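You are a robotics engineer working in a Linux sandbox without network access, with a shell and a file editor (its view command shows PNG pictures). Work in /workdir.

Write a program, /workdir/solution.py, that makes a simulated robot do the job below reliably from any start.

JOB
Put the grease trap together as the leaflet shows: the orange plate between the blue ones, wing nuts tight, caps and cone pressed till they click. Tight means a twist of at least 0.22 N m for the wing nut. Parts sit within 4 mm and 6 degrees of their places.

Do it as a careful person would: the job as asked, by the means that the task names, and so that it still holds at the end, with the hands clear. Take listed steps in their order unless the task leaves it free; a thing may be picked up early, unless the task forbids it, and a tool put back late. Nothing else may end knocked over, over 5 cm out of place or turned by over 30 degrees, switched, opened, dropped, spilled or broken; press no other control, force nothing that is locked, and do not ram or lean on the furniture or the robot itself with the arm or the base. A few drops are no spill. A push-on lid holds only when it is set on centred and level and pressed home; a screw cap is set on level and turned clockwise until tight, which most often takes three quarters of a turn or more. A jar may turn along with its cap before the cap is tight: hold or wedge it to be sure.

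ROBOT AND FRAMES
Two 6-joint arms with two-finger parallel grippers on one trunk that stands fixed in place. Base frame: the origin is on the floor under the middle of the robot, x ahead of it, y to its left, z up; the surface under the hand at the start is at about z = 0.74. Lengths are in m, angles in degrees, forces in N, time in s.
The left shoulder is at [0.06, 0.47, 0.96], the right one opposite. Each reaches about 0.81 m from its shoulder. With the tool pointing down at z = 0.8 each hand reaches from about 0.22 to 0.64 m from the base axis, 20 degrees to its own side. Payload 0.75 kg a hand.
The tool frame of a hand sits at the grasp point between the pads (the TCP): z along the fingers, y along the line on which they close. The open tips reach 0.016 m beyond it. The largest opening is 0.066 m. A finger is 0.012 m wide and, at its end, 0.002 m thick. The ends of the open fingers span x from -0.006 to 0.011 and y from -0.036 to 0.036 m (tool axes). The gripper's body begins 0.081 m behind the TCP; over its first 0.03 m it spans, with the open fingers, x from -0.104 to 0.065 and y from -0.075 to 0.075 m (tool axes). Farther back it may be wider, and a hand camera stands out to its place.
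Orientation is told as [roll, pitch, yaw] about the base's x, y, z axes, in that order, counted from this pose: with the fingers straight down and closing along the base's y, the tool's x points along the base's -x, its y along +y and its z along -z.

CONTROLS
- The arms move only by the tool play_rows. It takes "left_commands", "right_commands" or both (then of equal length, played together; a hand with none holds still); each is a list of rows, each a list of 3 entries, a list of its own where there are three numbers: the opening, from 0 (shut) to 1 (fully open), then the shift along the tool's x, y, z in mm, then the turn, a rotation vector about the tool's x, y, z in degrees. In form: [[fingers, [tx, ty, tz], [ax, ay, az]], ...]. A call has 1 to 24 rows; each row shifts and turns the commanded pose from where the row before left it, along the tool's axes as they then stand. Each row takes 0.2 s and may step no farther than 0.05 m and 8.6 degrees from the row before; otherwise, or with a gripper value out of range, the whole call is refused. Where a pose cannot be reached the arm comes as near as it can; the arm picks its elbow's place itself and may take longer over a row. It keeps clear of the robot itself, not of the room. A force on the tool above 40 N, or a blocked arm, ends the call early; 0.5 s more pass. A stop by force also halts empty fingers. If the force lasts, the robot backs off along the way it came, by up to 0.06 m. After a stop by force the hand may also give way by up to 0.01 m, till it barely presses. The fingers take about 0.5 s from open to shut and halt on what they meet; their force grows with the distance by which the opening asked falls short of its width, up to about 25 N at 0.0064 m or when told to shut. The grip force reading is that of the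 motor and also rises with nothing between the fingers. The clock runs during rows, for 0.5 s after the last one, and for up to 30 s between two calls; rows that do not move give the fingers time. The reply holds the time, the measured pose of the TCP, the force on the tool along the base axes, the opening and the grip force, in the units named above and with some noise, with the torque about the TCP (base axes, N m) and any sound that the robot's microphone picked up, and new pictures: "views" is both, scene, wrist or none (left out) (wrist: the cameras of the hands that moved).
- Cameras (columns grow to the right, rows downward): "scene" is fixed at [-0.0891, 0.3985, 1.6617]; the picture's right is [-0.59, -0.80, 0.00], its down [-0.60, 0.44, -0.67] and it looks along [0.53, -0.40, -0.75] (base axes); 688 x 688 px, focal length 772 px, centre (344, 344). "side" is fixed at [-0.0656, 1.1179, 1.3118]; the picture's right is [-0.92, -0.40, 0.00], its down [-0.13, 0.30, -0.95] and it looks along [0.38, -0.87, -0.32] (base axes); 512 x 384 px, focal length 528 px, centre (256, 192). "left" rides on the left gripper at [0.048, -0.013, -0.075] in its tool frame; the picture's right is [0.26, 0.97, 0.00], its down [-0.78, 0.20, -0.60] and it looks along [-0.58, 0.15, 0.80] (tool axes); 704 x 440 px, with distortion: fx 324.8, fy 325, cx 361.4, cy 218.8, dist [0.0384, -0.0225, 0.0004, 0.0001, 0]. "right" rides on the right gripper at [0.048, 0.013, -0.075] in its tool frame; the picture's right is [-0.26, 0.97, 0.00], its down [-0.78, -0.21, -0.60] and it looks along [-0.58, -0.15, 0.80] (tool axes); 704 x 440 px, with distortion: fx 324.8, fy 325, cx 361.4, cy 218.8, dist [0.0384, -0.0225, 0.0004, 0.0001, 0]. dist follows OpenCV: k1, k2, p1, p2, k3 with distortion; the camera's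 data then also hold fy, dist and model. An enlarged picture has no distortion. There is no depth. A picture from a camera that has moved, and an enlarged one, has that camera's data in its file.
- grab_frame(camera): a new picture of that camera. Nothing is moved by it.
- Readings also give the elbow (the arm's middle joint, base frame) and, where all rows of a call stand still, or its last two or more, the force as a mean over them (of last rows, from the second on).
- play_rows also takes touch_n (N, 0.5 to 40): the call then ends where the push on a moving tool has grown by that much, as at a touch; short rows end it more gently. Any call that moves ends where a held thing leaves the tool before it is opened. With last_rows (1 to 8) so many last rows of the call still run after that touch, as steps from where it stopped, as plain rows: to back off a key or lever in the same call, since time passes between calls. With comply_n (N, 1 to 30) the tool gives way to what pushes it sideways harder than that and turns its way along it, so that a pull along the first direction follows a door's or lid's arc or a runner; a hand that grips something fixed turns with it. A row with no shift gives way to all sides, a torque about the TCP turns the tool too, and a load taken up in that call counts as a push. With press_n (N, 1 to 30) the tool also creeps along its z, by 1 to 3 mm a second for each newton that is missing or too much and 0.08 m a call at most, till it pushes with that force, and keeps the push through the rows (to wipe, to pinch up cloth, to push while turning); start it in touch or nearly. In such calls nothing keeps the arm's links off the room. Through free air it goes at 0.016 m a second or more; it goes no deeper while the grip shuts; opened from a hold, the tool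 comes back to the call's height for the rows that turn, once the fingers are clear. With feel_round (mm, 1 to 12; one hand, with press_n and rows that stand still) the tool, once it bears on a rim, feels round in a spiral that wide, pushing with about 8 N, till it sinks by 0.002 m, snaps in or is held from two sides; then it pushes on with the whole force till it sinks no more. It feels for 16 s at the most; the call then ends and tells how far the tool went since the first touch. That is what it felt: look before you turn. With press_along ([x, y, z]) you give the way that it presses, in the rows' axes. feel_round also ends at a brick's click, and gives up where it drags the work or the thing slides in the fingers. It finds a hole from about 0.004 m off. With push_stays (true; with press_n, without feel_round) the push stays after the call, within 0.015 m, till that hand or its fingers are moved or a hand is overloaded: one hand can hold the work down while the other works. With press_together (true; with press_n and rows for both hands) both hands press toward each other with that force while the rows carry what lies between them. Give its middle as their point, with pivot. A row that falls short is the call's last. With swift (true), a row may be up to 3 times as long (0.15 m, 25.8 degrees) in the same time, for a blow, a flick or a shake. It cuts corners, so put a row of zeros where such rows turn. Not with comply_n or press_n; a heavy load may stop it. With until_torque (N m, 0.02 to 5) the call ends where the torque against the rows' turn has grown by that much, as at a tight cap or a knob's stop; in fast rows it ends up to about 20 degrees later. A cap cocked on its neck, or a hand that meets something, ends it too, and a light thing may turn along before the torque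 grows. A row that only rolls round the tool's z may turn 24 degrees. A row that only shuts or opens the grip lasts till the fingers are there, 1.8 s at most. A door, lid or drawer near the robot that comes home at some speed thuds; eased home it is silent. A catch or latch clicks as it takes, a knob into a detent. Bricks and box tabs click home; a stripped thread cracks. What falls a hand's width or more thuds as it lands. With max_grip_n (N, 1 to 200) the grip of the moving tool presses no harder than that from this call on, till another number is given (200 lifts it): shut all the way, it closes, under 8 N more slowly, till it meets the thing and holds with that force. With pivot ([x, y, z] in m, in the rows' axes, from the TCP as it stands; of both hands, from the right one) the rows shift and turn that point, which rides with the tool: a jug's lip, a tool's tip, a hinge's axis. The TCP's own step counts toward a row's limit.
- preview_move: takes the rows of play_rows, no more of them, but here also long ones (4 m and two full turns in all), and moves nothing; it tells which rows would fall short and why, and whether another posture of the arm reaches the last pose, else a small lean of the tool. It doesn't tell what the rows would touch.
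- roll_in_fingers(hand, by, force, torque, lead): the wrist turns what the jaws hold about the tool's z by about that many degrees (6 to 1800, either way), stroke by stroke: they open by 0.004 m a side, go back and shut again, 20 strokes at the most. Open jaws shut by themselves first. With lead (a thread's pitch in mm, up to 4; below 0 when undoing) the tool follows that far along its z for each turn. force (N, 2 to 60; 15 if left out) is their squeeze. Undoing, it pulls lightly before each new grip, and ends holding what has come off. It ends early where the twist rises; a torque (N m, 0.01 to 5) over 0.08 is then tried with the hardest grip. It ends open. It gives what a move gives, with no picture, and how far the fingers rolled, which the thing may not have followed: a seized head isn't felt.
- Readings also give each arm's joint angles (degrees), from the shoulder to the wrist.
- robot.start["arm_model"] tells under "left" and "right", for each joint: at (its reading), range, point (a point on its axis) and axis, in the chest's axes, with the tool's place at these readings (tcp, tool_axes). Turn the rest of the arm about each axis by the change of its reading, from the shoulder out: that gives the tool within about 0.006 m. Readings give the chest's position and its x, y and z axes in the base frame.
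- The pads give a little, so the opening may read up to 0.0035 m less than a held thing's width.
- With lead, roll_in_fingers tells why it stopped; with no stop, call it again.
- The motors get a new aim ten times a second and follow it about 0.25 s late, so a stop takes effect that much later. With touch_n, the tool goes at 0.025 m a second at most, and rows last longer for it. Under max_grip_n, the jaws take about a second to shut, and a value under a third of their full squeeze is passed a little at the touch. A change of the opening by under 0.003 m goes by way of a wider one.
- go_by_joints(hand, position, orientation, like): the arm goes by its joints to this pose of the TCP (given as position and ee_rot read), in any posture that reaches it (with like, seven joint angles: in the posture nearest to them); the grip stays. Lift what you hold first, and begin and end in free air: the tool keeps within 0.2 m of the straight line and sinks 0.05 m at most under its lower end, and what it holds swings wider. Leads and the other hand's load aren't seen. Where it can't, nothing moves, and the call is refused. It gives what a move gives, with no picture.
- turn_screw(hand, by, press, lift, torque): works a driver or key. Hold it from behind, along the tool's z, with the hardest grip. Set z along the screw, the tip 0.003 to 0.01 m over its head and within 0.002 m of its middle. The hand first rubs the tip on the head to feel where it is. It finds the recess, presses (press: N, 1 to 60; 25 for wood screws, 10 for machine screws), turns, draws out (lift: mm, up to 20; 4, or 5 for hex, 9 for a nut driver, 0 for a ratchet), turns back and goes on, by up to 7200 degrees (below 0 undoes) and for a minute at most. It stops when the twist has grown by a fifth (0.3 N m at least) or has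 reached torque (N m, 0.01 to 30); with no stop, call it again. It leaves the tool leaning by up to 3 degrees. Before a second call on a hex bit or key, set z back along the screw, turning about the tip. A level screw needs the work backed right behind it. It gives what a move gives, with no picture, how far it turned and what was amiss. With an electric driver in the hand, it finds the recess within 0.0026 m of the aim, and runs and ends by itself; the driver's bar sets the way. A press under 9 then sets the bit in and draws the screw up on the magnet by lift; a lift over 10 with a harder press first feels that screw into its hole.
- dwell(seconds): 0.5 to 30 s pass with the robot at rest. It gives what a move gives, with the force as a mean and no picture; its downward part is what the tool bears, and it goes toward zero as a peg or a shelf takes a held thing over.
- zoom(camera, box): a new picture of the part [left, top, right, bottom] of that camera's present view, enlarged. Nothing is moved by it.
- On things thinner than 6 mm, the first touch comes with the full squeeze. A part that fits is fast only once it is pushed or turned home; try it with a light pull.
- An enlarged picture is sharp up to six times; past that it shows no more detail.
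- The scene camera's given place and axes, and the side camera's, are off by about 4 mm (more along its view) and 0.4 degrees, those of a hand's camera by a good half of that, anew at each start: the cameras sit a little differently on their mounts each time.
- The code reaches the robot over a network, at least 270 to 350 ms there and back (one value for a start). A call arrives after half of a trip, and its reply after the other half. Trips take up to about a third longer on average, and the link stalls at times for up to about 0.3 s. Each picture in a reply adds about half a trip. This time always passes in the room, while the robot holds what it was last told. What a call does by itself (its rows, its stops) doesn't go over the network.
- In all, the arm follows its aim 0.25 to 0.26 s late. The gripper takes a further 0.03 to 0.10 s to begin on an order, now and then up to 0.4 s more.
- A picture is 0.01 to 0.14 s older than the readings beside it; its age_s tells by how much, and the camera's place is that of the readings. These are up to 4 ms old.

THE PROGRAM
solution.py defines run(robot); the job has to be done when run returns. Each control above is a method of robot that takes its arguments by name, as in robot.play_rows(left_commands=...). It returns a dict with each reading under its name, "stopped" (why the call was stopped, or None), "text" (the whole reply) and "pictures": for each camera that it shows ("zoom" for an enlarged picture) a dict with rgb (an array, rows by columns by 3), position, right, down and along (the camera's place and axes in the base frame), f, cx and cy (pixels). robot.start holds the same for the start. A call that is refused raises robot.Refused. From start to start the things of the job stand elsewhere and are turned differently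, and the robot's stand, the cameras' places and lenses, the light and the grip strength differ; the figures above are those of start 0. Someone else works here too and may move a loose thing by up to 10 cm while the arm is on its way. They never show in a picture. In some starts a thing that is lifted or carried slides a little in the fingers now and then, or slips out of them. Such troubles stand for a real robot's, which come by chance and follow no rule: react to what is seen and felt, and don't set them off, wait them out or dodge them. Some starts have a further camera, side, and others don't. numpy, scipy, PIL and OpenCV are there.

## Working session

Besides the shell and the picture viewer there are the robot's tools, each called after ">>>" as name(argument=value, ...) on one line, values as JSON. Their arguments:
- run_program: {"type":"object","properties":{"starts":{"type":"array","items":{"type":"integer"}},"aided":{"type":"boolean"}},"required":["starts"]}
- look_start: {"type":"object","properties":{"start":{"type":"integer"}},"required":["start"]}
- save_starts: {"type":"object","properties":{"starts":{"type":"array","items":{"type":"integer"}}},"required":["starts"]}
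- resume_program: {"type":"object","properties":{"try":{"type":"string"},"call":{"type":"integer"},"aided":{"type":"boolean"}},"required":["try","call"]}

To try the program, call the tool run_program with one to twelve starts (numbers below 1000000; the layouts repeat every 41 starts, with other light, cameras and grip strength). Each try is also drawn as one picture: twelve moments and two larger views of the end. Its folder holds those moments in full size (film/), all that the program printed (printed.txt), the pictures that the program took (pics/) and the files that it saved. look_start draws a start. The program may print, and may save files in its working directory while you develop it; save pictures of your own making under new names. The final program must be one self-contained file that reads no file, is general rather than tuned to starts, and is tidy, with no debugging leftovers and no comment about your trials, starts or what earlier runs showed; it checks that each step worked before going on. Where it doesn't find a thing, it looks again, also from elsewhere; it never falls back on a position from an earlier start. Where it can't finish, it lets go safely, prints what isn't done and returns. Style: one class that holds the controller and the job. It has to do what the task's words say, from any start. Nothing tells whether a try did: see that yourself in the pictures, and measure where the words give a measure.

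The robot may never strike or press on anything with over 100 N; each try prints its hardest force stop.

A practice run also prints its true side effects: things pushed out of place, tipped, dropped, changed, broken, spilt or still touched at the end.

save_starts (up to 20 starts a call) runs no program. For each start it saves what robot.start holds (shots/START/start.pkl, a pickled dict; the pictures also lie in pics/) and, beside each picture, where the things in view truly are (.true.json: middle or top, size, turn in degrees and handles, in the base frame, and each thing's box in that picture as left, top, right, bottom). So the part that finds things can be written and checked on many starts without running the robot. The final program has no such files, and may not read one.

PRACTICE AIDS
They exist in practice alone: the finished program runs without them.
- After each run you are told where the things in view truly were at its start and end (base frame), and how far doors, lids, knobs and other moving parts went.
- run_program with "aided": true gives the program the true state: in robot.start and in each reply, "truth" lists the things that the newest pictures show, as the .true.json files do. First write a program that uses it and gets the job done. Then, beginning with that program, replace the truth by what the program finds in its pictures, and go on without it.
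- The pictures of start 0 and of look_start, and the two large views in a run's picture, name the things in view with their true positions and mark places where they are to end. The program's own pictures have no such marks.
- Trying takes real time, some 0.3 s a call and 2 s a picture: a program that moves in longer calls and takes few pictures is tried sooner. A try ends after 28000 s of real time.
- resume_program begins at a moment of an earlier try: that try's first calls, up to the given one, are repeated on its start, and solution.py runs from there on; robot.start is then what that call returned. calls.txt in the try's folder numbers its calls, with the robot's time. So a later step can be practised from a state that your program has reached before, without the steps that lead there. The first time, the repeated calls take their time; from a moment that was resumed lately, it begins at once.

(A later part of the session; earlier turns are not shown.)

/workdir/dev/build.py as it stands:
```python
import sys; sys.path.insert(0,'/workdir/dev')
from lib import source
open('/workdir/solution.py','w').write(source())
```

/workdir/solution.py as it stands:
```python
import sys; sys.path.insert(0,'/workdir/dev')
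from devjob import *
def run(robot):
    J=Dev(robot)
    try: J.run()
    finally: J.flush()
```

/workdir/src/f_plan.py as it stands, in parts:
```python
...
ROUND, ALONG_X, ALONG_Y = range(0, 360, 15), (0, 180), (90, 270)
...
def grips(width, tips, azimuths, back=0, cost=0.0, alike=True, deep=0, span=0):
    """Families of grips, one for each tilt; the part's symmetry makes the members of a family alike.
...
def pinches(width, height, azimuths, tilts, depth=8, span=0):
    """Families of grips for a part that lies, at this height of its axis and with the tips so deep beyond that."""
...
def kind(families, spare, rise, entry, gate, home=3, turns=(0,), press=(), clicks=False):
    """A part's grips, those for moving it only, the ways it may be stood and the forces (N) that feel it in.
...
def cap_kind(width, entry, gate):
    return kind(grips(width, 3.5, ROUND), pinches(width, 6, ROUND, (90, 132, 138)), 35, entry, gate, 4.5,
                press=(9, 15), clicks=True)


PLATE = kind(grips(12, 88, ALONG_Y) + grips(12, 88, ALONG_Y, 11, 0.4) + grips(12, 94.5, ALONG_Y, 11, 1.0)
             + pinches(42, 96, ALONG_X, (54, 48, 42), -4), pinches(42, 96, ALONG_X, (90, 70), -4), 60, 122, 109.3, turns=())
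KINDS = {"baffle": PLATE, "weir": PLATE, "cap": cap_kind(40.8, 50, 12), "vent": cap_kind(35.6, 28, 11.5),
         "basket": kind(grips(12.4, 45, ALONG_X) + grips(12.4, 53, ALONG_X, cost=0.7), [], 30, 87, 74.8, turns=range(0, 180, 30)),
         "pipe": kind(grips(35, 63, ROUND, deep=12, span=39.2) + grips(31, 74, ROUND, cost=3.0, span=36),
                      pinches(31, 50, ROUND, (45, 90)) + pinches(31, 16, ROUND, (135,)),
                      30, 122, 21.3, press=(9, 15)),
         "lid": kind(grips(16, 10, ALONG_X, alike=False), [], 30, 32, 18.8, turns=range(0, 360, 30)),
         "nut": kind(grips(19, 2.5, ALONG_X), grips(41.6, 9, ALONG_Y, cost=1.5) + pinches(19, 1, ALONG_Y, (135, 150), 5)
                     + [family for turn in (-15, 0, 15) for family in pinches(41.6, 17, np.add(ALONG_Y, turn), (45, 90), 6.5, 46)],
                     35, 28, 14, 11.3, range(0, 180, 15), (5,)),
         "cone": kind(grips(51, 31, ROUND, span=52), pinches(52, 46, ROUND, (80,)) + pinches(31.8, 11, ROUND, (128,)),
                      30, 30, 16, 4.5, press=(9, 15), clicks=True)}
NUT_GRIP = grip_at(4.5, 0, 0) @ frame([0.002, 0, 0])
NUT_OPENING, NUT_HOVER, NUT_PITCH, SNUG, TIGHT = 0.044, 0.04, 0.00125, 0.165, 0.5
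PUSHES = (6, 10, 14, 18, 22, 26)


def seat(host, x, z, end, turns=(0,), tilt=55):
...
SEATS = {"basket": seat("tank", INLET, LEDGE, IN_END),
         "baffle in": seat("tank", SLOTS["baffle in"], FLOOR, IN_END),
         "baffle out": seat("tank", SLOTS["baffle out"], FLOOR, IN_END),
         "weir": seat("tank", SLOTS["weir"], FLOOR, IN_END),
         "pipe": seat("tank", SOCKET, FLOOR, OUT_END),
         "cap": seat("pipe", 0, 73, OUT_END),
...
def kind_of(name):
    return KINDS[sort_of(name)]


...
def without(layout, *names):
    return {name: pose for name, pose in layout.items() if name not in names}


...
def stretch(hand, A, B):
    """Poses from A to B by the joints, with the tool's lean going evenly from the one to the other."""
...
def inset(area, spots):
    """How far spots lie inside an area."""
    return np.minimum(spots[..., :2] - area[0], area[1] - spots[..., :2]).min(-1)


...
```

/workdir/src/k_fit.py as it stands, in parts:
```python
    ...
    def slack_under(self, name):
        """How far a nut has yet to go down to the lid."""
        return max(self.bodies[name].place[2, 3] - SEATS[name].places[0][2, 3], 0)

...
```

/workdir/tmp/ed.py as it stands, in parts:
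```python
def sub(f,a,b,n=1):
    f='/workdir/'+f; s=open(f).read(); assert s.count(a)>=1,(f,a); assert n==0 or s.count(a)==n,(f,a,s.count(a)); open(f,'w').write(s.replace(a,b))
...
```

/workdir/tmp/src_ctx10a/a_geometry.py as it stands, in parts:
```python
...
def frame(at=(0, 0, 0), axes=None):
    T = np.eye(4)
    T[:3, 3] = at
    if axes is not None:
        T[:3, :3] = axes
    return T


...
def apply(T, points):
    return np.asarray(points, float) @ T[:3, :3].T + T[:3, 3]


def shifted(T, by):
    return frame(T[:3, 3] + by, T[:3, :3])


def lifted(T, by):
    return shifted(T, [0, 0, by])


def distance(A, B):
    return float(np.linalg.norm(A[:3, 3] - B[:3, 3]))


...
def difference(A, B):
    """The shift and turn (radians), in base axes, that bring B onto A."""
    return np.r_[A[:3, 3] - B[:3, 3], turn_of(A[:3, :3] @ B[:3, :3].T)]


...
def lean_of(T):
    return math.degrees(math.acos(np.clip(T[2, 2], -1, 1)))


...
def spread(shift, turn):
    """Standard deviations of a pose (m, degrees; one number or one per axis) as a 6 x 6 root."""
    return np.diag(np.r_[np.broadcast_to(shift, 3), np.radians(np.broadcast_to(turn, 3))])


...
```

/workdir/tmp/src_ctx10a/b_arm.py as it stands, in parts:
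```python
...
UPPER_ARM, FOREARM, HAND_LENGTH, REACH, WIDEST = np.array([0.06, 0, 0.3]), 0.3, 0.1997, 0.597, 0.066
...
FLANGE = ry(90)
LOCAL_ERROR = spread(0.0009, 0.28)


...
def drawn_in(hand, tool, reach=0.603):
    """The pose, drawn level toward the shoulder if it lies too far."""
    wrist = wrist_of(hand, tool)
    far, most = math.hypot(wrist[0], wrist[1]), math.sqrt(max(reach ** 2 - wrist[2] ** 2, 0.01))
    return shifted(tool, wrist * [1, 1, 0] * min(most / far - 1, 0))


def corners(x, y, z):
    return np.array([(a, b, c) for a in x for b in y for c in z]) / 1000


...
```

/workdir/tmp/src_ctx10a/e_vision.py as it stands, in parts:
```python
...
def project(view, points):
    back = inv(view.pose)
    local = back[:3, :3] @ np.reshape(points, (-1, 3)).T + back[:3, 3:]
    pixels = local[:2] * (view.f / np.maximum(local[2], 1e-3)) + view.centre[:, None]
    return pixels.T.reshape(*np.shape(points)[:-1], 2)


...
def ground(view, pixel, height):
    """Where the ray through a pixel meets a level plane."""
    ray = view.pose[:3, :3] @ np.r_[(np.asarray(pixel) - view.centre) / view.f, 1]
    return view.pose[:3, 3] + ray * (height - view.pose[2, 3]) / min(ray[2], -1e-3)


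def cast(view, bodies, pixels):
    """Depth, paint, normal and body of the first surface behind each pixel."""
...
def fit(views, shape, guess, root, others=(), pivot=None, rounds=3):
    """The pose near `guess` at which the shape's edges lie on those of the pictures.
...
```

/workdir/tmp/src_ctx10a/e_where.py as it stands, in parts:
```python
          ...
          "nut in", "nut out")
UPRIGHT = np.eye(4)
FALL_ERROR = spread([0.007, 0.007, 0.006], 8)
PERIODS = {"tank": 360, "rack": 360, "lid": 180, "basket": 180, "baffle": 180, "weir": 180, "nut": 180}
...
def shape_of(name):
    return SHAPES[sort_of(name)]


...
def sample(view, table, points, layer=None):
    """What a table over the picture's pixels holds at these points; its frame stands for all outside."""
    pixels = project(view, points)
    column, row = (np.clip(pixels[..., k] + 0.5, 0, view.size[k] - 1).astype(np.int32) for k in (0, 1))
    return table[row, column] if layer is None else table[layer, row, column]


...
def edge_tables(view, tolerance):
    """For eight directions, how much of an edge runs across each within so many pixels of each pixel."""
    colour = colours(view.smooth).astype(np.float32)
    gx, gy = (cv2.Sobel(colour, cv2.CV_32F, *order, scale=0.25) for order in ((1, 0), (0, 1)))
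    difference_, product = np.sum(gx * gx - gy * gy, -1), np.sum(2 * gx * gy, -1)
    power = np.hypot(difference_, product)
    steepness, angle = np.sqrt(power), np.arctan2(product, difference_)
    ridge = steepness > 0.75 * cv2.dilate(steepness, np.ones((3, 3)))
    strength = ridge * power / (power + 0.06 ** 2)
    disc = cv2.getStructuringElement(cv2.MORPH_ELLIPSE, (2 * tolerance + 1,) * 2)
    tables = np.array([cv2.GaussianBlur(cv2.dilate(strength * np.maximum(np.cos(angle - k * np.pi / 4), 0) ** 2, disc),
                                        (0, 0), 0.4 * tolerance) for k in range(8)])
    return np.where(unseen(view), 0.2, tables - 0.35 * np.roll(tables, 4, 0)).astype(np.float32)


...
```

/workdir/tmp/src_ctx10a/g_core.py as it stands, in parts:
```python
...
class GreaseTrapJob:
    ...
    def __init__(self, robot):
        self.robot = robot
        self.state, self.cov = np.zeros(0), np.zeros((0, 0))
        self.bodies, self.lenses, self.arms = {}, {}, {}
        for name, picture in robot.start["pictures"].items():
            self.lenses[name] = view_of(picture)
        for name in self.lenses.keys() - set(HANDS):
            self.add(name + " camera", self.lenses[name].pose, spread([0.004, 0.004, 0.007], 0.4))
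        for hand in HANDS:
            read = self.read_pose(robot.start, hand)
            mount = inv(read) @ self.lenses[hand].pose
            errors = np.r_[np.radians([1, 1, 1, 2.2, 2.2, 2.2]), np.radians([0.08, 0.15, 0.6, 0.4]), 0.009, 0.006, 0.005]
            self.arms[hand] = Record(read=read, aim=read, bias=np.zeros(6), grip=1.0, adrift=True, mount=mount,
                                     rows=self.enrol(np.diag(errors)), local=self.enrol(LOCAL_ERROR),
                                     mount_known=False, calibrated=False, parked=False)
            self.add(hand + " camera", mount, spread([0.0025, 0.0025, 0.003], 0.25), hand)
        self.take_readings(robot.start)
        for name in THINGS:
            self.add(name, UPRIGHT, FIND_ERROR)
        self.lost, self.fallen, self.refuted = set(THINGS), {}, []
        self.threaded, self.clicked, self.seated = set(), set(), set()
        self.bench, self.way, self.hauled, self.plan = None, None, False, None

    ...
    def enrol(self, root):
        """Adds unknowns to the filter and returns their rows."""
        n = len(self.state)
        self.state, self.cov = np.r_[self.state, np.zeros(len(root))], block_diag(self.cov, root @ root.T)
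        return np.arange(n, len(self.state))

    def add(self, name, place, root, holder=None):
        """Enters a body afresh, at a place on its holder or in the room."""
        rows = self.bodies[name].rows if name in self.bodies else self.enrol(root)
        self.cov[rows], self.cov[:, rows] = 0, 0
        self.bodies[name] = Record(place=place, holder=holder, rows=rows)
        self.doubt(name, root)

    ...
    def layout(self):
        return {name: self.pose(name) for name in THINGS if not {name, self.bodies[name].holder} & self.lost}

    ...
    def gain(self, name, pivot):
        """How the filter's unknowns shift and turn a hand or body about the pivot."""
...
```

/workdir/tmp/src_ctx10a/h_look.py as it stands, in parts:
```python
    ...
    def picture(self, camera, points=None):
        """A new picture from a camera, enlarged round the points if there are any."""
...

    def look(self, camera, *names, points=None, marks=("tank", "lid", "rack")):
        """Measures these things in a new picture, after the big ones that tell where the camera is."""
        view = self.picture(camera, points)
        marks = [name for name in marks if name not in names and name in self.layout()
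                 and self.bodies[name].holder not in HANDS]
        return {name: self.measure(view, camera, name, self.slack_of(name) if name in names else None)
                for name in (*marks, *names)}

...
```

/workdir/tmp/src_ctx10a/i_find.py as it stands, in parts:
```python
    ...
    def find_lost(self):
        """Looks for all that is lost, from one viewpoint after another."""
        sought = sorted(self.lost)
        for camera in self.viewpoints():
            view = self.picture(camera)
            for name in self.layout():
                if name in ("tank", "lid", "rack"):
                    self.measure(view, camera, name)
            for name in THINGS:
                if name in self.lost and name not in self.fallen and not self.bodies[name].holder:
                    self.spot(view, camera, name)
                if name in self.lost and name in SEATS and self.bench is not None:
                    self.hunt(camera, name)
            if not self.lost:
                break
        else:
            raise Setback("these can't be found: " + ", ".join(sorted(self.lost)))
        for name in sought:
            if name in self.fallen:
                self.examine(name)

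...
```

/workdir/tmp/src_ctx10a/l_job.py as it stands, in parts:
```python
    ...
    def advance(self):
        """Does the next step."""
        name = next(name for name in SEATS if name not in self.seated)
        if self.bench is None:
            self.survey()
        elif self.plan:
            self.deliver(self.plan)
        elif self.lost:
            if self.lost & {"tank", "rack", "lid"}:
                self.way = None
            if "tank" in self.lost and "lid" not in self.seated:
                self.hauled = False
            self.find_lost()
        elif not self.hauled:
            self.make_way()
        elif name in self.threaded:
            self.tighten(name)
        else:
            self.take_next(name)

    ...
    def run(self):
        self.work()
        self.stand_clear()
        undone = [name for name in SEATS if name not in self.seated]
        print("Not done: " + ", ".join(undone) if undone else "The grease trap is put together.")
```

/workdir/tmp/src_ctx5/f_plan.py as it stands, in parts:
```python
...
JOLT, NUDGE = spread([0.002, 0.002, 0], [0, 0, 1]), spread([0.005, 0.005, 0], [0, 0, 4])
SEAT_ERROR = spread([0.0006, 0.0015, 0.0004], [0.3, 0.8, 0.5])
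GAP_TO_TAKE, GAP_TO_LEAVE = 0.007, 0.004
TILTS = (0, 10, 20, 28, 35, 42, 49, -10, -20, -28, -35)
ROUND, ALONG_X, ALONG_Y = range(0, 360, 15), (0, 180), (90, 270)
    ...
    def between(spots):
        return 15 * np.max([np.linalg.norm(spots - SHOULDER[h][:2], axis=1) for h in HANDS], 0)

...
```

```bash
cd /workdir && cat src/c_mesh.py src/e_vision.py
```

```text
# ---------------------------------------------------------------- meshes (given in mm)

def loft(rings, paint):
    """A closed solid through rings of points that run anticlockwise about the way they are stacked."""
    rings = np.array(rings, float) / 1000
    m, n = rings.shape[:2]
    faces = []
    for i in range(m - 1):
        for j in range(n):
            a, b = i * n + j, i * n + (j + 1) % n
            faces += [(a, b, b + n), (a, b + n, a + n)]
    top = (m - 1) * n
    for j in range(1, n - 1):
        faces += [(0, j + 1, j), (top, top + j, top + j + 1)]
    return rings.reshape(-1, 3), np.array(faces), paint


def prism(outline, axis, low, high, paint):
    """A convex outline over the two axes that follow `axis`, drawn out along it."""
    outline = np.array(outline, float)
    if cv2.contourArea(outline.astype(np.float32), True) < 0:
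        outline = outline[::-1]
    rings = [np.roll(np.c_[np.full(len(outline), h), outline], axis, 1) for h in sorted((low, high))]
    return loft(rings, paint)


def slab(x, y, z, paint):
    return prism([(x[0], y[0]), (x[1], y[0]), (x[1], y[1]), (x[0], y[1])], 2, *z, paint)


def lathe(profile, paint, x=0.0, sides=32):
    """A round solid about an upright axis; the (radius, height) profile runs up outside, down inside."""
    a = np.arange(sides) * 2 * np.pi / sides
    return loft([np.c_[x + r * np.cos(a), r * np.sin(a), np.full(sides, z)] for r, z in profile], paint)


def tub(profile, paint):
    """A box with round corners through (half length, half width, corner radius, height) rings."""
    a = np.radians(np.repeat([0, 90, 180, 270], 4) + np.tile([0, 30, 60, 90], 4))
    sx, sy = np.repeat([1, -1, -1, 1], 4), np.repeat([1, 1, -1, -1], 4)
    return loft([np.c_[sx * (x - r) + r * np.cos(a), sy * (y - r) + r * np.sin(a), np.full(16, z)]
                 for x, y, r, z in profile], paint)


def rounded(x, y, corner, z, radius, angles):
    """Rings for a tub's edge that is rounded about this height, at angles counted up from the outside."""
    return [(x - inset, y - inset, max(corner - inset, 0.1), z + radius * math.sin(a))
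            for a in np.radians(angles) for inset in [radius * (1 - math.cos(a))]]


def block(x, y, z, radius, paint):
    """A box with round edges."""
    return tub(rounded(x, y, radius, z[0] + radius, radius, (-90, -60, -30, 0))
               + rounded(x, y, radius, z[1] - radius, radius, (0, 30, 60, 90)), paint)


def surface(points, faces, step):
    """Points spread over triangles, about `step` apart."""
    corner = points[faces]
    area = np.linalg.norm(np.cross(corner[:, 1] - corner[:, 0], corner[:, 2] - corner[:, 0]), axis=1) / 2
    corner = np.repeat(corner, (4 * area / step ** 2).astype(int) + 2, 0)
    shares = np.random.default_rng(0).dirichlet([0.7] * 3, len(corner))
    cloud = np.vstack([points, np.einsum("nk,nkc->nc", shares, corner)])
    return cloud[np.unique(np.rint(cloud / step).astype(int) @ [1, 2000, 2000 ** 2], return_index=True)[1]]


def mesh(*solids):
    """Joins solids, and lists their edges with the two faces that meet in each."""
    starts = np.cumsum([0] + [len(s[0]) for s in solids])
    points = np.vstack([s[0] for s in solids])
    faces = np.vstack([s[1] + k for s, k in zip(solids, starts)])
    paints = np.concatenate([np.full(len(s[1]), s[2]) for s in solids])
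    corner = points[faces]
    normals = np.cross(corner[:, 1] - corner[:, 0], corner[:, 2] - corner[:, 0])
    normals /= np.linalg.norm(normals, axis=1, keepdims=True) + 1e-15
    ends = np.sort(np.stack([faces, np.roll(faces, -1, 1)], 2).reshape(-1, 2), 1)
    order = np.lexsort(ends.T)
    ends, beside = ends[order][::2], (order // 3).reshape(-1, 2)
    bend = np.sum(normals[beside[:, 0]] * normals[beside[:, 1]], 1)
    real = bend < 0.9999
    return Record(points=points, faces=faces, paints=paints, normals=normals,
                  ends=ends[real], beside=beside[real], sharp=bend[real] < 0.8,
                  low=points.min(0), high=points.max(0), middle=(points.min(0) + points.max(0)) / 2,
                  radius=np.linalg.norm(points[:, :2], axis=1).max(),
                  cloud=surface(points, faces, 0.01), tree=cKDTree(surface(points, faces, 0.002)))

# ---------------------------------------------------------------- pictures

SIGHT_ERROR, SHAPE_ERROR = spread(0.0002, 0.1), 0.00015


def view_of(picture):
    """A picture without distortion, as log colours, with its camera's pose and lens."""
    axes = np.column_stack([picture["right"], picture["down"], picture["along"]])
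    rgb = np.ascontiguousarray(picture["rgb"])
    return Record(rgb=rgb, smooth=cv2.GaussianBlur(rgb.astype(np.float32), (0, 0), 0.8),
                  pose=frame(picture["position"], Rotation.from_matrix(axes).as_matrix()),
                  f=float(picture["f"]), centre=np.array([picture["cx"], picture["cy"]]) - 0.5,
                  size=np.array(rgb.shape[1::-1]), blind=np.zeros(rgb.shape[:2], np.uint8))


def project(view, points):
    back = inv(view.pose)
    local = back[:3, :3] @ np.reshape(points, (-1, 3)).T + back[:3, 3:]
    pixels = local[:2] * (view.f / np.maximum(local[2], 1e-3)) + view.centre[:, None]
    return pixels.T.reshape(*np.shape(points)[:-1], 2)


def blot(view, pieces, margin):
    """Marks as blind what lies behind convex pieces, given by their corners."""
    cover = np.zeros_like(view.blind)
    for corners in pieces:
        depth = apply(inv(view.pose), corners)[:, 2] - 0.004
        i, j = np.nonzero((depth[:, None] > 0) & (depth <= 0))
        cuts = corners[i] + (corners[j] - corners[i]) * (depth[i] / (depth[i] - depth[j]))[:, None]
        if depth.max() > 0:
            pixels = np.clip(project(view, np.vstack([corners[depth > 0], cuts])), -3e4, 3e4)
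            cv2.fillConvexPoly(cover, cv2.convexHull(np.rint(pixels).astype(np.int32)), 1)
    view.blind |= cv2.dilate(cover, np.ones((2 * margin + 1,) * 2, np.uint8))


def ground(view, pixel, height):
    """Where the ray through a pixel meets a level plane."""
    ray = view.pose[:3, :3] @ np.r_[(np.asarray(pixel) - view.centre) / view.f, 1]
    return view.pose[:3, 3] + ray * (height - view.pose[2, 3]) / min(ray[2], -1e-3)


def cast(view, bodies, pixels):
    """Depth, paint, normal and body of the first surface behind each pixel."""
    rays = np.c_[(pixels - view.centre) / view.f, np.ones(len(pixels))].astype(np.float32)
    hit = Record(depth=np.full(len(rays), np.inf), paint=np.full(len(rays), NOTHING),
                 normal=np.zeros((len(rays), 3)), body=np.full(len(rays), -1))
    for number, (shape, pose) in enumerate(bodies):
        T = inv(view.pose) @ pose
        points = apply(T, shape.points)
        near = np.arange(len(rays))
        if points[:, 2].min() > 0:
            flat = points[:, :2] / points[:, 2:]
            near = near[((rays[:, :2] >= flat.min(0)) & (rays[:, :2] <= flat.max(0))).all(1)]
        if not len(near):
            continue
        corner = points[shape.faces]
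        sides = np.cross(corner, np.roll(corner, -1, 1))
        volume = np.sum(sides[:, 0] * corner[:, 2], 1)
        front = np.flatnonzero(volume < 0)
        sides = sides[front]
        planes = sides.astype(np.float32)
        inside = rays[near] @ planes[:, 0].T <= 0
        inside &= rays[near] @ planes[:, 1].T <= 0
        i, j = np.nonzero(inside)
        i = near[i]
        third = np.sum(rays[i] * planes[j, 2], 1) <= 0
        i, j = i[third], j[third]
        depth = volume[front[j]] / np.minimum(np.sum(rays[i] * sides[j].sum(1), 1), -1e-15)
        order = np.argsort(-depth)
        order = order[depth[order] < hit.depth[i[order]]]
        i, face = i[order], front[j[order]]
        hit.depth[i], hit.paint[i], hit.body[i] = depth[order], shape.paints[face], number
        hit.normal[i] = shape.normals[face] @ T[:3, :3].T
    return hit


def contour(view, shape, pose, others=(), count=500):
    """Points on the edges of a shape that the view shows, with the paint on either side."""
    points = apply(pose, shape.points)
    eye = view.pose[:3, 3]
    normals = shape.normals @ pose[:3, :3].T
    facing = np.sum(normals * (eye - points[shape.faces[:, 0]]), 1) > 0
    one, two = facing[shape.beside].T
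    depth = (points - eye) @ view.pose[:3, 2]
    edges = np.flatnonzero(((one != two) | (one & shape.sharp)) & (depth[shape.ends].min(1) > 0.01))
    a, b = (project(view, points[shape.ends[edges, k]]) for k in (0, 1))
    length = np.linalg.norm(b - a, axis=1) + 1e-9
    shown = length * ((np.maximum(a, b) > 0) & (np.minimum(a, b) < view.size)).all(1)
    total = np.cumsum(shown)
    marks = np.arange(1.0, total[-1] if len(total) else 0, max(3.0, np.minimum(shown, 700).sum() / (2 * count)))
    k = np.searchsorted(total, marks)
    share = (total[k] - marks) / length[k]
    ends = shape.ends[edges[k]]
    share = share / depth[ends[:, 1]] / (share / depth[ends[:, 1]] + (1 - share) / depth[ends[:, 0]])
    at = points[ends[:, 0]] + share[:, None] * (points[ends[:, 1]] - points[ends[:, 0]])
    pixel, across = project(view, at), (b - a)[k, ::-1] * [1, -1] / length[k, None]
    within = np.flatnonzero(((pixel > 4) & (pixel < view.size - 5)).all(1))
    within = within[view.blind[tuple(pixel[within].astype(int).T[::-1])] == 0]
    at, pixel, across, ends, share = (v[within] for v in (at, pixel, across, ends, share))
    hit = cast(view, [(shape, pose), *others], np.vstack([pixel - 0.6 * across, pixel + 0.6 * across]))
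    n, own = len(at), (at - eye) @ view.pose[:3, 2]
    depth, paint, body = hit.depth.reshape(2, n), hit.paint.reshape(2, n), hit.body.reshape(2, n)
    slack = 0.0005 + 4 * own / view.f
    seen = (depth > own - slack).all(0) & (body == 0).any(0)
    flush = ((np.sum(hit.normal[:n] * hit.normal[n:], 1) > 0.9) & (paint[0] == paint[1])
             & (depth < own + 3 * slack).all(0))
    keep = seen & ~flush
    return Record(at=at[keep], pixel=pixel[keep], across=across[keep], paint=paint[:, keep],
                  ends=ends[keep], share=share[keep], noise=np.hypot(0.6, SHAPE_ERROR * view.f / own[keep]))


def colours(rgb):
    """Log brightness and two log colour ratios."""
    r, g, b = np.moveaxis(np.log(np.asarray(rgb, np.float32) + 12), -1, 0)
    return np.stack([np.log(np.sum(rgb, -1) / 3 + 12), (r - g) * 0.707, (r + g - 2 * b) * 0.408], -1)


def crossings(view, line, reach):
    """For each contour point, the offsets (px) and merits of the picture's edges that cross its normal."""
    steps = np.arange(-reach - 2, reach + 3, dtype=np.float32)
    along = line.across[:, ::-1] * [1, -1]
    rgb = 0
    for side in (-2, 0, 2):
        grid = (line.pixel + side * along)[:, None] + steps[None, :, None] * line.across[:, None]
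        rgb = rgb + cv2.remap(view.smooth, grid.astype(np.float32), None, cv2.INTER_LINEAR,
                              borderMode=cv2.BORDER_REPLICATE) / 3
    slope, level = rgb[:, 2:] - rgb[:, :-2], (rgb[:, 2:] + rgb[:, :-2]) / 2
    change = colours(level + slope / 2) - colours(level - slope / 2)
    expected = colours(PAINTS[line.paint[1]]) - colours(PAINTS[line.paint[0]])
    hue = np.linalg.norm(expected[:, 1:], axis=1)[:, None]
    tint = np.maximum(np.einsum("nlc,nc->nl", change[..., 1:], expected[:, 1:]) / (hue + 1e-6), 0)
    light = change[..., 0]
    grey = np.where(np.abs(expected[:, :1]) > 0.45, np.maximum(light * np.sign(expected[:, :1]), 0), np.abs(light))
    strength = np.where(hue > 0.25, tint + np.minimum(np.abs(light), 3 * tint), grey)
    steepness = np.linalg.norm(slope, axis=2)
    low, mid, high = steepness[:, :-2], steepness[:, 1:-1], steepness[:, 2:]
    merit = np.where((mid > low) & (mid >= high), strength[:, 1:-1], 0)
    grid = (line.pixel[:, None] + steps[None, 2:-2, None] * line.across[:, None]).astype(np.float32)
    merit[cv2.remap(view.blind, grid, None, cv2.INTER_NEAREST) > 0] = 0
    offset = steps[2:-2] + np.clip((high - low) / (2 * (2 * mid - low - high) + 1e-9), -0.5, 0.5)
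    merit = merit ** 2 / (merit ** 2 + np.where(hue > 0.25, 0.15, 0.07) ** 2)
    return offset, merit


def leverage(view, line, pivot):
    """Pixels that each contour point moves along its normal for a shift and turn about the pivot."""
    local = apply(inv(view.pose), line.at)
    pull = np.c_[line.across, -np.sum(line.across * local[:, :2], 1) / local[:, 2]] * view.f / local[:, 2:]
    pull = pull @ view.pose[:3, :3].T
    return np.c_[pull, np.cross(line.at - pivot, pull)]


def scatter_search(gain, merit, start, width):
    """The best of many trial steps, drawn ever closer round the leading ones."""
    random = np.random.default_rng(0)
    pick = np.linspace(0, len(gain) - 1, min(len(gain), 350)).astype(int)
    gain, reach = gain[pick], merit.shape[1] // 2
    trials = random.standard_normal((2500, len(start))) * width
    trials[0] = 0
    scale = max(np.sqrt(np.mean(np.sum(gain ** 2, 1))) * width, 1.0)
    shape = np.linalg.cholesky(np.linalg.inv(gain.T @ gain / len(gain) + np.eye(len(start)) * (scale / width) ** 2 / 9))
    for blur in np.geomspace(max(scale / 5, 1.5), 1.2, 5):
        span = int(2.5 * blur)
        table = np.zeros((len(pick), 2 * (reach + span) + 3), np.float32)
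        for k in range(-span, span + 1):
            part = table[:, 1 + span + k:1 + span + k + merit.shape[1]]
            np.maximum(part, merit[pick] * math.exp(-0.5 * (k / blur) ** 2), out=part)
        column = np.clip(np.rint(trials @ gain.T).astype(int) + reach + span + 1, 0, table.shape[1] - 1)
        score = table[np.arange(len(pick)), column].mean(1) - 0.004 * np.sum((start + trials) ** 2, 1)
        best = trials[np.argsort(-score)[:40]]
        trials = np.vstack([best, np.repeat(best, 30, 0) + random.standard_normal((1200, len(start))) @ shape.T * blur * 0.7])
    return best[0]


def fit(views, shape, guess, root, others=(), pivot=None, rounds=3):
    """The pose near `guess` at which the shape's edges lie on those of the pictures.

    `root` is the root of the guess's covariance about the pivot. The result holds the pose, the share
    of edge points that found an edge (match), their number, and what the pictures tell (information).
    """
    pivot = guess[:3, 3] if pivot is None else pivot
    root = root[:, np.abs(root).sum(0) > 0]
    z = np.zeros(root.shape[1])
    result = Record(pose=guess, match=0.0, count=0, information=np.zeros((6, 6)), step=np.zeros(6))
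    for stage in range(rounds):
        pose = twist(root @ z, pivot) @ guess
        lines = [(v, contour(v, shape, pose, others)) for v in views]
        lines = [(v, line) for v, line in lines if len(line.at)]
        if sum(len(line.at) for _, line in lines) < 12:
            return result
        lever = np.vstack([leverage(v, line, pivot + root[:3] @ z) for v, line in lines])
        gain = lever @ root
        width = 1.0 if stage == 0 else 0.25
        search = stage < rounds - 1
        reach = int(np.clip(2.6 * width * np.sqrt(np.mean(np.sum(gain ** 2, 1))), 6, 110)) if search else 6
        offset, merit = (np.vstack(v) for v in zip(*[crossings(v, line, reach) for v, line in lines]))
        step = scatter_search(gain, merit, z, width) if search else np.zeros_like(z)
        rows, noise = np.arange(len(gain)), np.concatenate([line.noise for _, line in lines])
        for blur in (2.0, 1.6, 1.3, 1.1, 1.0, 1.0):
            miss = offset - (gain @ step)[:, None]
            vote = merit * np.exp(-0.5 * (miss / (2.1 * noise[:, None] * blur)) ** 2)
            best = vote.argmax(1)
            weight = vote[rows, best] / (noise ** 2 * max(1.0, len(gain) / 100))
            normal = gain.T * weight @ gain + np.eye(len(z))
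            step = step + np.linalg.solve(normal, gain.T @ (weight * miss[rows, best]) - (z + step))
        z = z + step
        result = Record(pose=twist(root @ z, pivot) @ guess, match=float(vote[rows, best].mean()), count=len(gain),
                        information=lever.T * weight @ lever, step=root @ z)
    return result
```

```bash
cd /workdir && python dev/build.py && python - <<'E'
import ast,re,collections
s=open('/workdir/solution.py').read(); t=ast.parse(s)
names=collections.Counter(re.findall(r'[A-Za-z_]\w*',s))
defs=[]
for n in ast.walk(t):
    if isinstance(n,(ast.FunctionDef,ast.ClassDef)): defs.append(n.name)
    if isinstance(n,ast.keyword) and n.arg: defs.append(n.arg)
for n in t.body:
    if isinstance(n,ast.Assign):
        for x in ast.walk(n.targets[0]):
            if isinstance(x,ast.Name): defs.append(x.id)
    if isinstance(n,(ast.Import,ast.ImportFrom)): defs+=[a.asname or a.name for a in n.names]
print([d for d in set(defs) if names[d]<2])
# unused locals
for f in ast.walk(t):
    if isinstance(f,ast.FunctionDef):
        st={x.id for x in ast.walk(f) if isinstance(x,ast.Name) and isinstance(x.ctx,ast.Store)}|{a.arg for a in f.args.args}
        ld={x.id for x in ast.walk(f) if isinstance(x,ast.Name) and isinstance(x.ctx,ast.Load)}
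        if st-ld-{'_','self'}: print(f.name,st-ld-{'_','self'})
E
awk 'length>120 {print FILENAME":"FNR": "length": "$0}' src/*.py
```

```text
['dtype', 'default', 'return_index', '__init__', 'ground', 'endpoint', 'orientation', 'until_torque', 'seconds', 'atol', 'feel_round', 'press_n', 'press_along', 'borderMode', 'reverse']
src/b_arm.py:95: 121:             corners((28, 68), np.array([-35, 9]) * SIDE[hand], (-108, -66)), corners((-32, 32), (-34, 34), (-220, -110))]
src/d_parts.py:58: 124:     "cap": mesh(lathe([(16.2, 12.2), (16.2, 0), (20.4, 0), (20.4, 14.6), (20.13, 15.6), (19.4, 16.33), (18.4, 16.6)], RED)),
src/d_parts.py:63: 123:                  *[prism([(7.5, x + 2 * m), (47, x + 2 * m), (54.7, x + 5.7 * m), (54.7, x + 8.1 * m), (7.5, x + 8.1 * m)],
src/e_vision.py:171: 126:         trials = np.vstack([best, np.repeat(best, 30, 0) + random.standard_normal((1200, len(start))) @ shape.T * blur * 0.7])
src/e_where.py:84: 121:     pixels = project(view, apply(pose, shape.middle + 0.9 * (shape.cloud[::len(shape.cloud) // 150 + 1] - shape.middle)))
src/e_where.py:143: 123:         return np.stack([spots[which, :1] + flat.real, spots[which, 1:2] + flat.imag, spots[which, 2:] + points[:, 2]], -1)
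src/e_where.py:151: 122:         return sample(view, edges, at, np.rint(np.arctan2(run[..., 0], -run[..., 1]) * 8 / np.pi).astype(int) % 8).mean(1)
src/f_plan.py:8: 121: SEAT_ERROR, SET_ERROR = spread([0.0006, 0.0015, 0.0004], [0.3, 0.8, 0.5]), spread([0.003, 0.003, 0.00015], [0.1, 0.1, 3])
src/f_plan.py:64: 124:              + pinches(42, 96, ALONG_X, (54, 48, 42), -4), pinches(42, 96, ALONG_X, (90, 70), -4), 60, 122, 109.3, turns=())
src/f_plan.py:66: 130:          "basket": kind(grips(12.4, 45, ALONG_X) + grips(12.4, 53, ALONG_X, cost=0.7), [], 30, 87, 74.8, turns=range(0, 180, 30)),
src/f_plan.py:72: 131:                      + [family for turn in (-15, 0, 15) for family in pinches(41.6, 17, np.add(ALONG_Y, turn), (45, 90), 6.5, 46)],
src/f_plan.py:280: 130:         steps = [drawn_in(hand, shifted(poses[-1], [x, y, 0.015]), REACH) for x in (0, -0.006, 0.006) for y in (0, -0.006, 0.006)]
src/f_plan.py:299: 126:         if load and room and inset(bench, pose[:3, 3]) < min(4 * room, *(inset(bench, end[:3, 3]) - 0.01 for end, _ in ends)):
src/f_plan.py:309: 124:             legs = [up, *[[A, *stretch(hand, A, B)] for A, B in zip(stops, stops[1:]) if not np.allclose(A, B)], down[::-1]]
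src/f_plan.py:442: 121:         near = [n for n in SEATS if n in after and distance(after[n], plan.goal) < 0.2 and after[n][2, 3] < BENCH + 0.01]
src/g_core.py:28: 121:             errors = np.r_[np.radians([1, 1, 1, 2.2, 2.2, 2.2]), np.radians([0.08, 0.15, 0.6, 0.4]), 0.009, 0.006, 0.005]
src/h_look.py:87: 121:         near = [n for n in layout if n != name and not self.bodies[n].holder and distance(layout[n], layout[name]) < 0.14
src/i_find.py:82: 132:             found = fit([view], shape, guess, np.linalg.cholesky(gain @ self.cov @ gain.T + FALL_ERROR ** 2), others, pivot, rounds)
src/i_find.py:83: 126:             refuted = any(np.all(np.abs(difference(found.pose, pose)) < [0.012] * 3 + [0.3, 0.3, 4]) for pose in self.refuted)
src/i_find.py:148: 121:         """The part of the bench that is in front of the tank's back; a hand looks where the scene camera's view ends."""
src/i_find.py:151: 122:         view, things = self.picture("scene"), [apply(pose, shape_of(name).points) for name, pose in self.layout().items()]
src/j_handle.py:120: 123:         """Takes the tank that both hands pinch a step on; a nearly stretched arm goes slowly and may need fresh starts."""
src/k_fit.py:26: 121:         """Comes down to just over the seat's mouth in short steps, so that the joints' friction acts as further down."""
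src/k_fit.py:93: 125:         return np.linalg.norm(offset[:2, 3]) < 0.004 and offset[2, 3] < kind_of(name).home + 0.0005 and lean_of(offset) < 5.5
src/k_fit.py:177: 121:         body.place = lifted(body.place @ frame(axes=rz(-turned)), -min(NUT_PITCH * turned / 360, self.slack_under(name)))
```

```bash
cd /workdir/tmp && grep -n "ground(" ../dev/*.py | head -3; python - <<'E'
from ed import *
between('src/e_vision.py','def ground(','def cast(','')
sub('src/b_arm.py','''(-108, -66)), corners((-32, 32), (-34, 34), (-220, -110))]''','''(-108, -66)),
            corners((-32, 32), (-34, 34), (-220, -110))]''')
sub('src/d_parts.py','''(20.13, 15.6), (19.4, 16.33), (18.4, 16.6)], RED)),''','''(20.13, 15.6), (19.4, 16.33),
                       (18.4, 16.6)], RED)),''')
sub('src/d_parts.py','''(54.7, x + 8.1 * m), (7.5, x + 8.1 * m)],
                         1, 52 * k, 74 * k, WOOD) for x in (-55, 0, 55) for m in (-1, 1) for k in (-1, 1)]),''','''(54.7, x + 8.1 * m),
                          (7.5, x + 8.1 * m)], 1, 52 * k, 74 * k, WOOD)
                   for x in (-55, 0, 55) for m in (-1, 1) for k in (-1, 1)]),''')
sub('src/e_vision.py','''        trials = np.vstack([best, np.repeat(best, 30, 0) + random.standard_normal((1200, len(start))) @ shape.T * blur * 0.7])
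''','''        scatter = random.standard_normal((1200, len(start))) @ shape.T * blur * 0.7
        trials = np.vstack([best, np.repeat(best, 30, 0) + scatter])
''')
sub('src/e_where.py','''    pixels = project(view, apply(pose, shape.middle + 0.9 * (shape.cloud[::len(shape.cloud) // 150 + 1] - shape.middle)))
''','''    points = shape.cloud[::len(shape.cloud) // 150 + 1]
    pixels = project(view, apply(pose, shape.middle + 0.9 * (points - shape.middle)))
''')
sub('src/e_where.py','''        return np.stack([spots[which, :1] + flat.real, spots[which, 1:2] + flat.imag, spots[which, 2:] + points[:, 2]], -1)
''','''        return spots[which, None] + np.stack([flat.real, flat.imag, np.broadcast_to(points[:, 2], flat.shape)], -1)
''')
sub('src/e_where.py','''        return sample(view, edges, at, np.rint(np.arctan2(run[..., 0], -run[..., 1]) * 8 / np.pi).astype(int) % 8).mean(1)
''','''        direction = np.rint(np.arctan2(run[..., 0], -run[..., 1]) * 8 / np.pi).astype(int) % 8
        return sample(view, edges, at, direction).mean(1)
''')
sub('src/e_where.py','''    difference_, product = np.sum(gx * gx - gy * gy, -1), np.sum(2 * gx * gy, -1)
    power = np.hypot(difference_, product)
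    steepness, angle = np.sqrt(power), np.arctan2(product, difference_)
''','''    straight, slanted = np.sum(gx * gx - gy * gy, -1), np.sum(2 * gx * gy, -1)
    power = np.hypot(straight, slanted)
    steepness, angle = np.sqrt(power), np.arctan2(slanted, straight)
''')
sub('src/f_plan.py','''SEAT_ERROR, SET_ERROR = spread([0.0006, 0.0015, 0.0004], [0.3, 0.8, 0.5]), spread([0.003, 0.003, 0.00015], [0.1, 0.1, 3])
''','''SEAT_ERROR = spread([0.0006, 0.0015, 0.0004], [0.3, 0.8, 0.5])
SET_ERROR = spread([0.003, 0.003, 0.00015], [0.1, 0.1, 3])
''')
between('src/f_plan.py','PLATE = kind(','NUT_GRIP =','''PLATE = kind(grips(12, 88, ALONG_Y) + grips(12, 88, ALONG_Y, 11, 0.4) + grips(12, 94.5, ALONG_Y, 11, 1.0)
             + pinches(42, 96, ALONG_X, (54, 48, 42), -4),
             pinches(42, 96, ALONG_X, (90, 70), -4), 60, 122, 109.3, turns=())
WING_PINCHES = [family for turn in (-15, 0, 15)
                for family in pinches(41.6, 17, np.add(ALONG_Y, turn), (45, 90), 6.5, 46)]
KINDS = {"baffle": PLATE, "weir": PLATE, "cap": cap_kind(40.8, 50, 12), "vent": cap_kind(35.6, 28, 11.5),
         "basket": kind(grips(12.4, 45, ALONG_X) + grips(12.4, 53, ALONG_X, cost=0.7), [],
                        30, 87, 74.8, turns=range(0, 180, 30)),
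         "pipe": kind(grips(35, 63, ROUND, deep=12, span=39.2) + grips(31, 74, ROUND, cost=3.0, span=36),
                      pinches(31, 50, ROUND, (45, 90)) + pinches(31, 16, ROUND, (135,)),
                      30, 122, 21.3, press=(9, 15)),
         "lid": kind(grips(16, 10, ALONG_X, alike=False), [], 30, 32, 18.8, turns=range(0, 360, 30)),
         "nut": kind(grips(19, 2.5, ALONG_X),
                     grips(41.6, 9, ALONG_Y, cost=1.5) + pinches(19, 1, ALONG_Y, (135, 150), 5) + WING_PINCHES,
                     35, 28, 14, 11.3, range(0, 180, 15), (5,)),
         "cone": kind(grips(51, 31, ROUND, span=52), pinches(52, 46, ROUND, (80,)) + pinches(31.8, 11, ROUND, (128,)),
                      30, 30, 16, 4.5, press=(9, 15), clicks=True)}
''')
sub('src/f_plan.py','''        steps = [drawn_in(hand, shifted(poses[-1], [x, y, 0.015]), REACH) for x in (0, -0.006, 0.006) for y in (0, -0.006, 0.006)]
''','''        steps = [drawn_in(hand, shifted(poses[-1], [*aside, 0.015]), REACH)
                 for aside in product((0, -0.006, 0.006), repeat=2)]
''')
sub('src/f_plan.py','''        if load and room and inset(bench, pose[:3, 3]) < min(4 * room, *(inset(bench, end[:3, 3]) - 0.01 for end, _ in ends)):
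            return False
''','''        if load and room:
            if inset(bench, pose[:3, 3]) < min(4 * room, *(inset(bench, end[:3, 3]) - 0.01 for end, _ in ends)):
                return False
''')
sub('src/f_plan.py','''            legs = [up, *[[A, *stretch(hand, A, B)] for A, B in zip(stops, stops[1:]) if not np.allclose(A, B)], down[::-1]]
''','''            across = [[A, *stretch(hand, A, B)] for A, B in zip(stops, stops[1:]) if not np.allclose(A, B)]
            legs = [up, *across, down[::-1]]
''')
sub('src/f_plan.py','''        near = [n for n in SEATS if n in after and distance(after[n], plan.goal) < 0.2 and after[n][2, 3] < BENCH + 0.01]
''','''        near = [n for n in SEATS
                if n in after and distance(after[n], plan.goal) < 0.2 and after[n][2, 3] < BENCH + 0.01]
''')
sub('src/g_core.py','''            errors = np.r_[np.radians([1, 1, 1, 2.2, 2.2, 2.2]), np.radians([0.08, 0.15, 0.6, 0.4]), 0.009, 0.006, 0.005]
''','')
sub('src/g_core.py','rows=self.enrol(np.diag(errors))','rows=self.enrol(ARM_ERROR)')
sub('src/b_arm.py','''LOCAL_ERROR = spread(0.0009, 0.28)
''','''OFFSET_ERROR, FLEX_ERROR, BASE_ERROR = [1, 1, 1, 2.2, 2.2, 2.2], [0.08, 0.15, 0.6, 0.4], [0.009, 0.006, 0.005]
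ARM_ERROR = np.diag(np.r_[np.radians(OFFSET_ERROR), np.radians(FLEX_ERROR), BASE_ERROR])
LOCAL_ERROR = spread(0.0009, 0.28)
''')
sub('src/h_look.py','''        near = [n for n in layout if n != name and not self.bodies[n].holder and distance(layout[n], layout[name]) < 0.14
                and n not in ("tank", "lid", "rack")]
''','''        near = [n for n in without(layout, name, *LANDMARKS)
                if not self.bodies[n].holder and distance(layout[n], layout[name]) < 0.14]
''')
sub('src/h_look.py','marks=("tank", "lid", "rack")','marks=LANDMARKS')
sub('src/i_find.py','if name in ("tank", "lid", "rack"):','if name in LANDMARKS:')
sub('src/l_job.py','if self.lost & {"tank", "rack", "lid"}:','if self.lost & set(LANDMARKS):')
sub('src/e_where.py','''UPRIGHT = np.eye(4)
''','''LANDMARKS = ("tank", "lid", "rack")
UPRIGHT = np.eye(4)
''')
sub('src/i_find.py','''            found = fit([view], shape, guess, np.linalg.cholesky(gain @ self.cov @ gain.T + FALL_ERROR ** 2), others, pivot, rounds)
            refuted = any(np.all(np.abs(difference(found.pose, pose)) < [0.012] * 3 + [0.3, 0.3, 4]) for pose in self.refuted)
''','''            root = np.linalg.cholesky(gain @ self.cov @ gain.T + FALL_ERROR ** 2)
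            found = fit([view], shape, guess, root, others, pivot, rounds)
            refuted = any(np.all(np.abs(difference(found.pose, pose)) < [0.012] * 3 + [0.3, 0.3, 4])
                          for pose in self.refuted)
''')
sub('src/i_find.py','''"""The part of the bench that is in front of the tank's back; a hand looks where the scene camera's view ends."""''','''"""The bench up to the tank's back; a hand looks on where the scene camera's view ends."""''')
sub('src/i_find.py','''        view, things = self.picture("scene"), [apply(pose, shape_of(name).points) for name, pose in self.layout().items()]
''','''        view = self.picture("scene")
        things = [apply(pose, shape_of(name).points) for name, pose in self.layout().items()]
''')
sub('src/j_handle.py','''"""Takes the tank that both hands pinch a step on; a nearly stretched arm goes slowly and may need fresh starts."""''','''"""Takes the pinched tank a step on; a nearly stretched arm goes slowly and may need fresh starts."""''')
sub('src/k_fit.py','''"""Comes down to just over the seat's mouth in short steps, so that the joints' friction acts as further down."""''','''"""Comes down to just over the seat's mouth in short steps, so that friction acts as it will further down."""''')
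sub('src/k_fit.py','''        return np.linalg.norm(offset[:2, 3]) < 0.004 and offset[2, 3] < kind_of(name).home + 0.0005 and lean_of(offset) < 5.5
''','''        return (np.linalg.norm(offset[:2, 3]) < 0.004 and offset[2, 3] < kind_of(name).home + 0.0005
                and lean_of(offset) < 5.5)
''')
sub('src/k_fit.py','''        body.place = lifted(body.place @ frame(axes=rz(-turned)), -min(NUT_PITCH * turned / 360, self.slack_under(name)))
''','''        sunk = min(NUT_PITCH * turned / 360, self.slack_under(name))
        body.place = lifted(body.place @ frame(axes=rz(-turned)), -sunk)
''')
E
cd .. && awk 'length>120 {print FILENAME":"FNR": "length": "$0}' src/*.py; export OMP_NUM_THREADS=1; P=2 python dev/fake.py 0 0 0 3 4 -v; python dev/build.py; python -c "
import importlib.util as u; s=u.spec_from_file_location('s','/workdir/solution.py'); m=u.module_from_spec(s); s.loader.exec_module(m); print(m.run)"; wc solution.py; grep -n "^class \|^import\|^from" solution.py
```

```text
3/0 ok t1300 c598 p108 cpu20 >pipe:r35 >cap:r20 >nut in:l20 >nut out:r10 >cone:r0 HAUL[0.38 0.02]@267 basket:l0 baffle in:l10 baffle out:l28 weir:l20 pipe:r10 cap:r0 lid:r20 nut in:l0 nut out:r0 cone:r35 vent:r20
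4/0 ok t1426 c662 p120 cpu22 >basket:l0 >pipe:r35 >cap:r10 >nut in:l10 >nut out:r20 >cone:r0 >vent:r0 >nut in:l10 HAUL[0.38 0.02]@399 basket:l0 baffle in:l35 baffle out:l28 weir:l20 pipe:r10 cap:r10 lid:r20 nut in:l0 nut out:r0 cone:r35 vent:r28
ok 2.0 of 2 mean time 1362.8250000000003
<function run at 0x7f643d62f740>
  2348  14067 117549 solution.py
2:import math
3:import re
4:from functools import lru_cache
5:from itertools import islice, product
6:from types import SimpleNamespace as Record
8:import cv2
9:import numpy as np
10:from scipy.linalg import block_diag
11:from scipy.spatial import ConvexHull, cKDTree
12:from scipy.spatial.transform import Rotation
1279:class Setback(Exception):
1283:class GreaseTrapJob:
```

>>> run_program(starts=[66,67])

```text
start 66: the program ran to its end; ended at 1442 s after 719 calls; force stops 0; side effects: none; picture: runs/036_start66/film.png
truly, at the start (base frame, m): baffle plate middle [0.606, 0.373, 0.801], turned -124.0 degrees; weir plate middle [0.637, 0.419, 0.801], turned -124.0 degrees; baffle plate middle [0.575, 0.327, 0.801], turned -124.0 degrees; scrap basket middle [0.436, 0.384, 0.774], turned -178.0 degrees; standpipe middle [0.366, 0.183, 0.782], turned -30.0 degrees; trap lid middle [0.472, -0.335, 0.756], turned 174.0 degrees; pipe cap middle [0.363, 0.077, 0.748], turned 86.0 degrees; wing nut middle [0.3, 0.053, 0.752], turned -107.0 degrees; wing nut middle [0.298, -0.074, 0.752], turned -47.0 degrees; inlet cone middle [0.381, -0.083, 0.768], turned 96.0 degrees; vent cap middle [0.423, -0.165, 0.749], turned -109.0 degrees; grease trap tank middle [0.535, 0.05, 0.808], turned -90.0 degrees; slotted drying block middle [0.606, 0.373, 0.767], turned -124.0 degrees
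truly, at the end (base frame, m): baffle plate middle [0.374, -0.03, 0.801], turned -89.0 degrees; weir plate middle [0.374, 0.02, 0.801], turned -89.0 degrees; baffle plate middle [0.372, 0.069, 0.801], turned -89.0 degrees; scrap basket middle [0.371, 0.12, 0.818], turned 91.0 degrees; standpipe middle [0.374, -0.074, 0.79], turned -104.0 degrees; trap lid middle [0.373, 0.026, 0.875], turned -89.0 degrees; pipe cap middle [0.374, -0.074, 0.83], turned -162.0 degrees; wing nut middle [0.37, 0.176, 0.876], turned -44.0 degrees; wing nut middle [0.376, -0.128, 0.876], turned -123.0 degrees; inlet cone middle [0.372, 0.119, 0.892], turned 39.0 degrees; vent cap middle [0.375, -0.072, 0.873], turned 18.0 degrees
The grease trap is put together.

start 67: the program ran to its end; ended at 1503 s after 754 calls; force stops 0; side effects: none; picture: runs/036_start67/film.png
truly, at the start (base frame, m): baffle plate middle [0.551, 0.156, 0.801], turned -84.0 degrees; weir plate middle [0.545, 0.21, 0.801], turned -84.0 degrees; baffle plate middle [0.557, 0.101, 0.801], turned -84.0 degrees; scrap basket middle [0.382, 0.02, 0.774], turned 177.0 degrees; standpipe middle [0.467, 0.004, 0.782], turned 54.0 degrees; trap lid middle [0.536, -0.615, 0.756], turned 25.0 degrees; pipe cap middle [0.445, -0.212, 0.748], turned -5.0 degrees; wing nut middle [0.359, -0.111, 0.752], turned 174.0 degrees; wing nut middle [0.384, -0.277, 0.752], turned -92.0 degrees; inlet cone middle [0.451, -0.28, 0.768], turned 96.0 degrees; vent cap middle [0.493, -0.41, 0.749], turned 7.0 degrees; slotted drying block middle [0.551, 0.156, 0.767], turned -84.0 degrees; grease trap tank middle [0.585, -0.15, 0.808], turned -90.0 degrees
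truly, at the end (base frame, m): baffle plate middle [0.382, -0.03, 0.801], turned -89.0 degrees; weir plate middle [0.381, 0.02, 0.801], turned -89.0 degrees; baffle plate middle [0.38, 0.071, 0.801], turned -89.0 degrees; scrap basket middle [0.38, 0.121, 0.818], turned 91.0 degrees; standpipe middle [0.382, -0.074, 0.79], turned 125.0 degrees; trap lid middle [0.381, 0.027, 0.875], turned -89.0 degrees; pipe cap middle [0.382, -0.074, 0.83], turned -78.0 degrees; wing nut middle [0.378, 0.177, 0.876], turned 120.0 degrees; wing nut middle [0.383, -0.127, 0.876], turned -133.0 degrees; inlet cone middle [0.379, 0.12, 0.892], turned 29.0 degrees; vent cap middle [0.383, -0.071, 0.873], turned 66.0 degrees
Setback: not where it was: nut in
The grease trap is put together.
```

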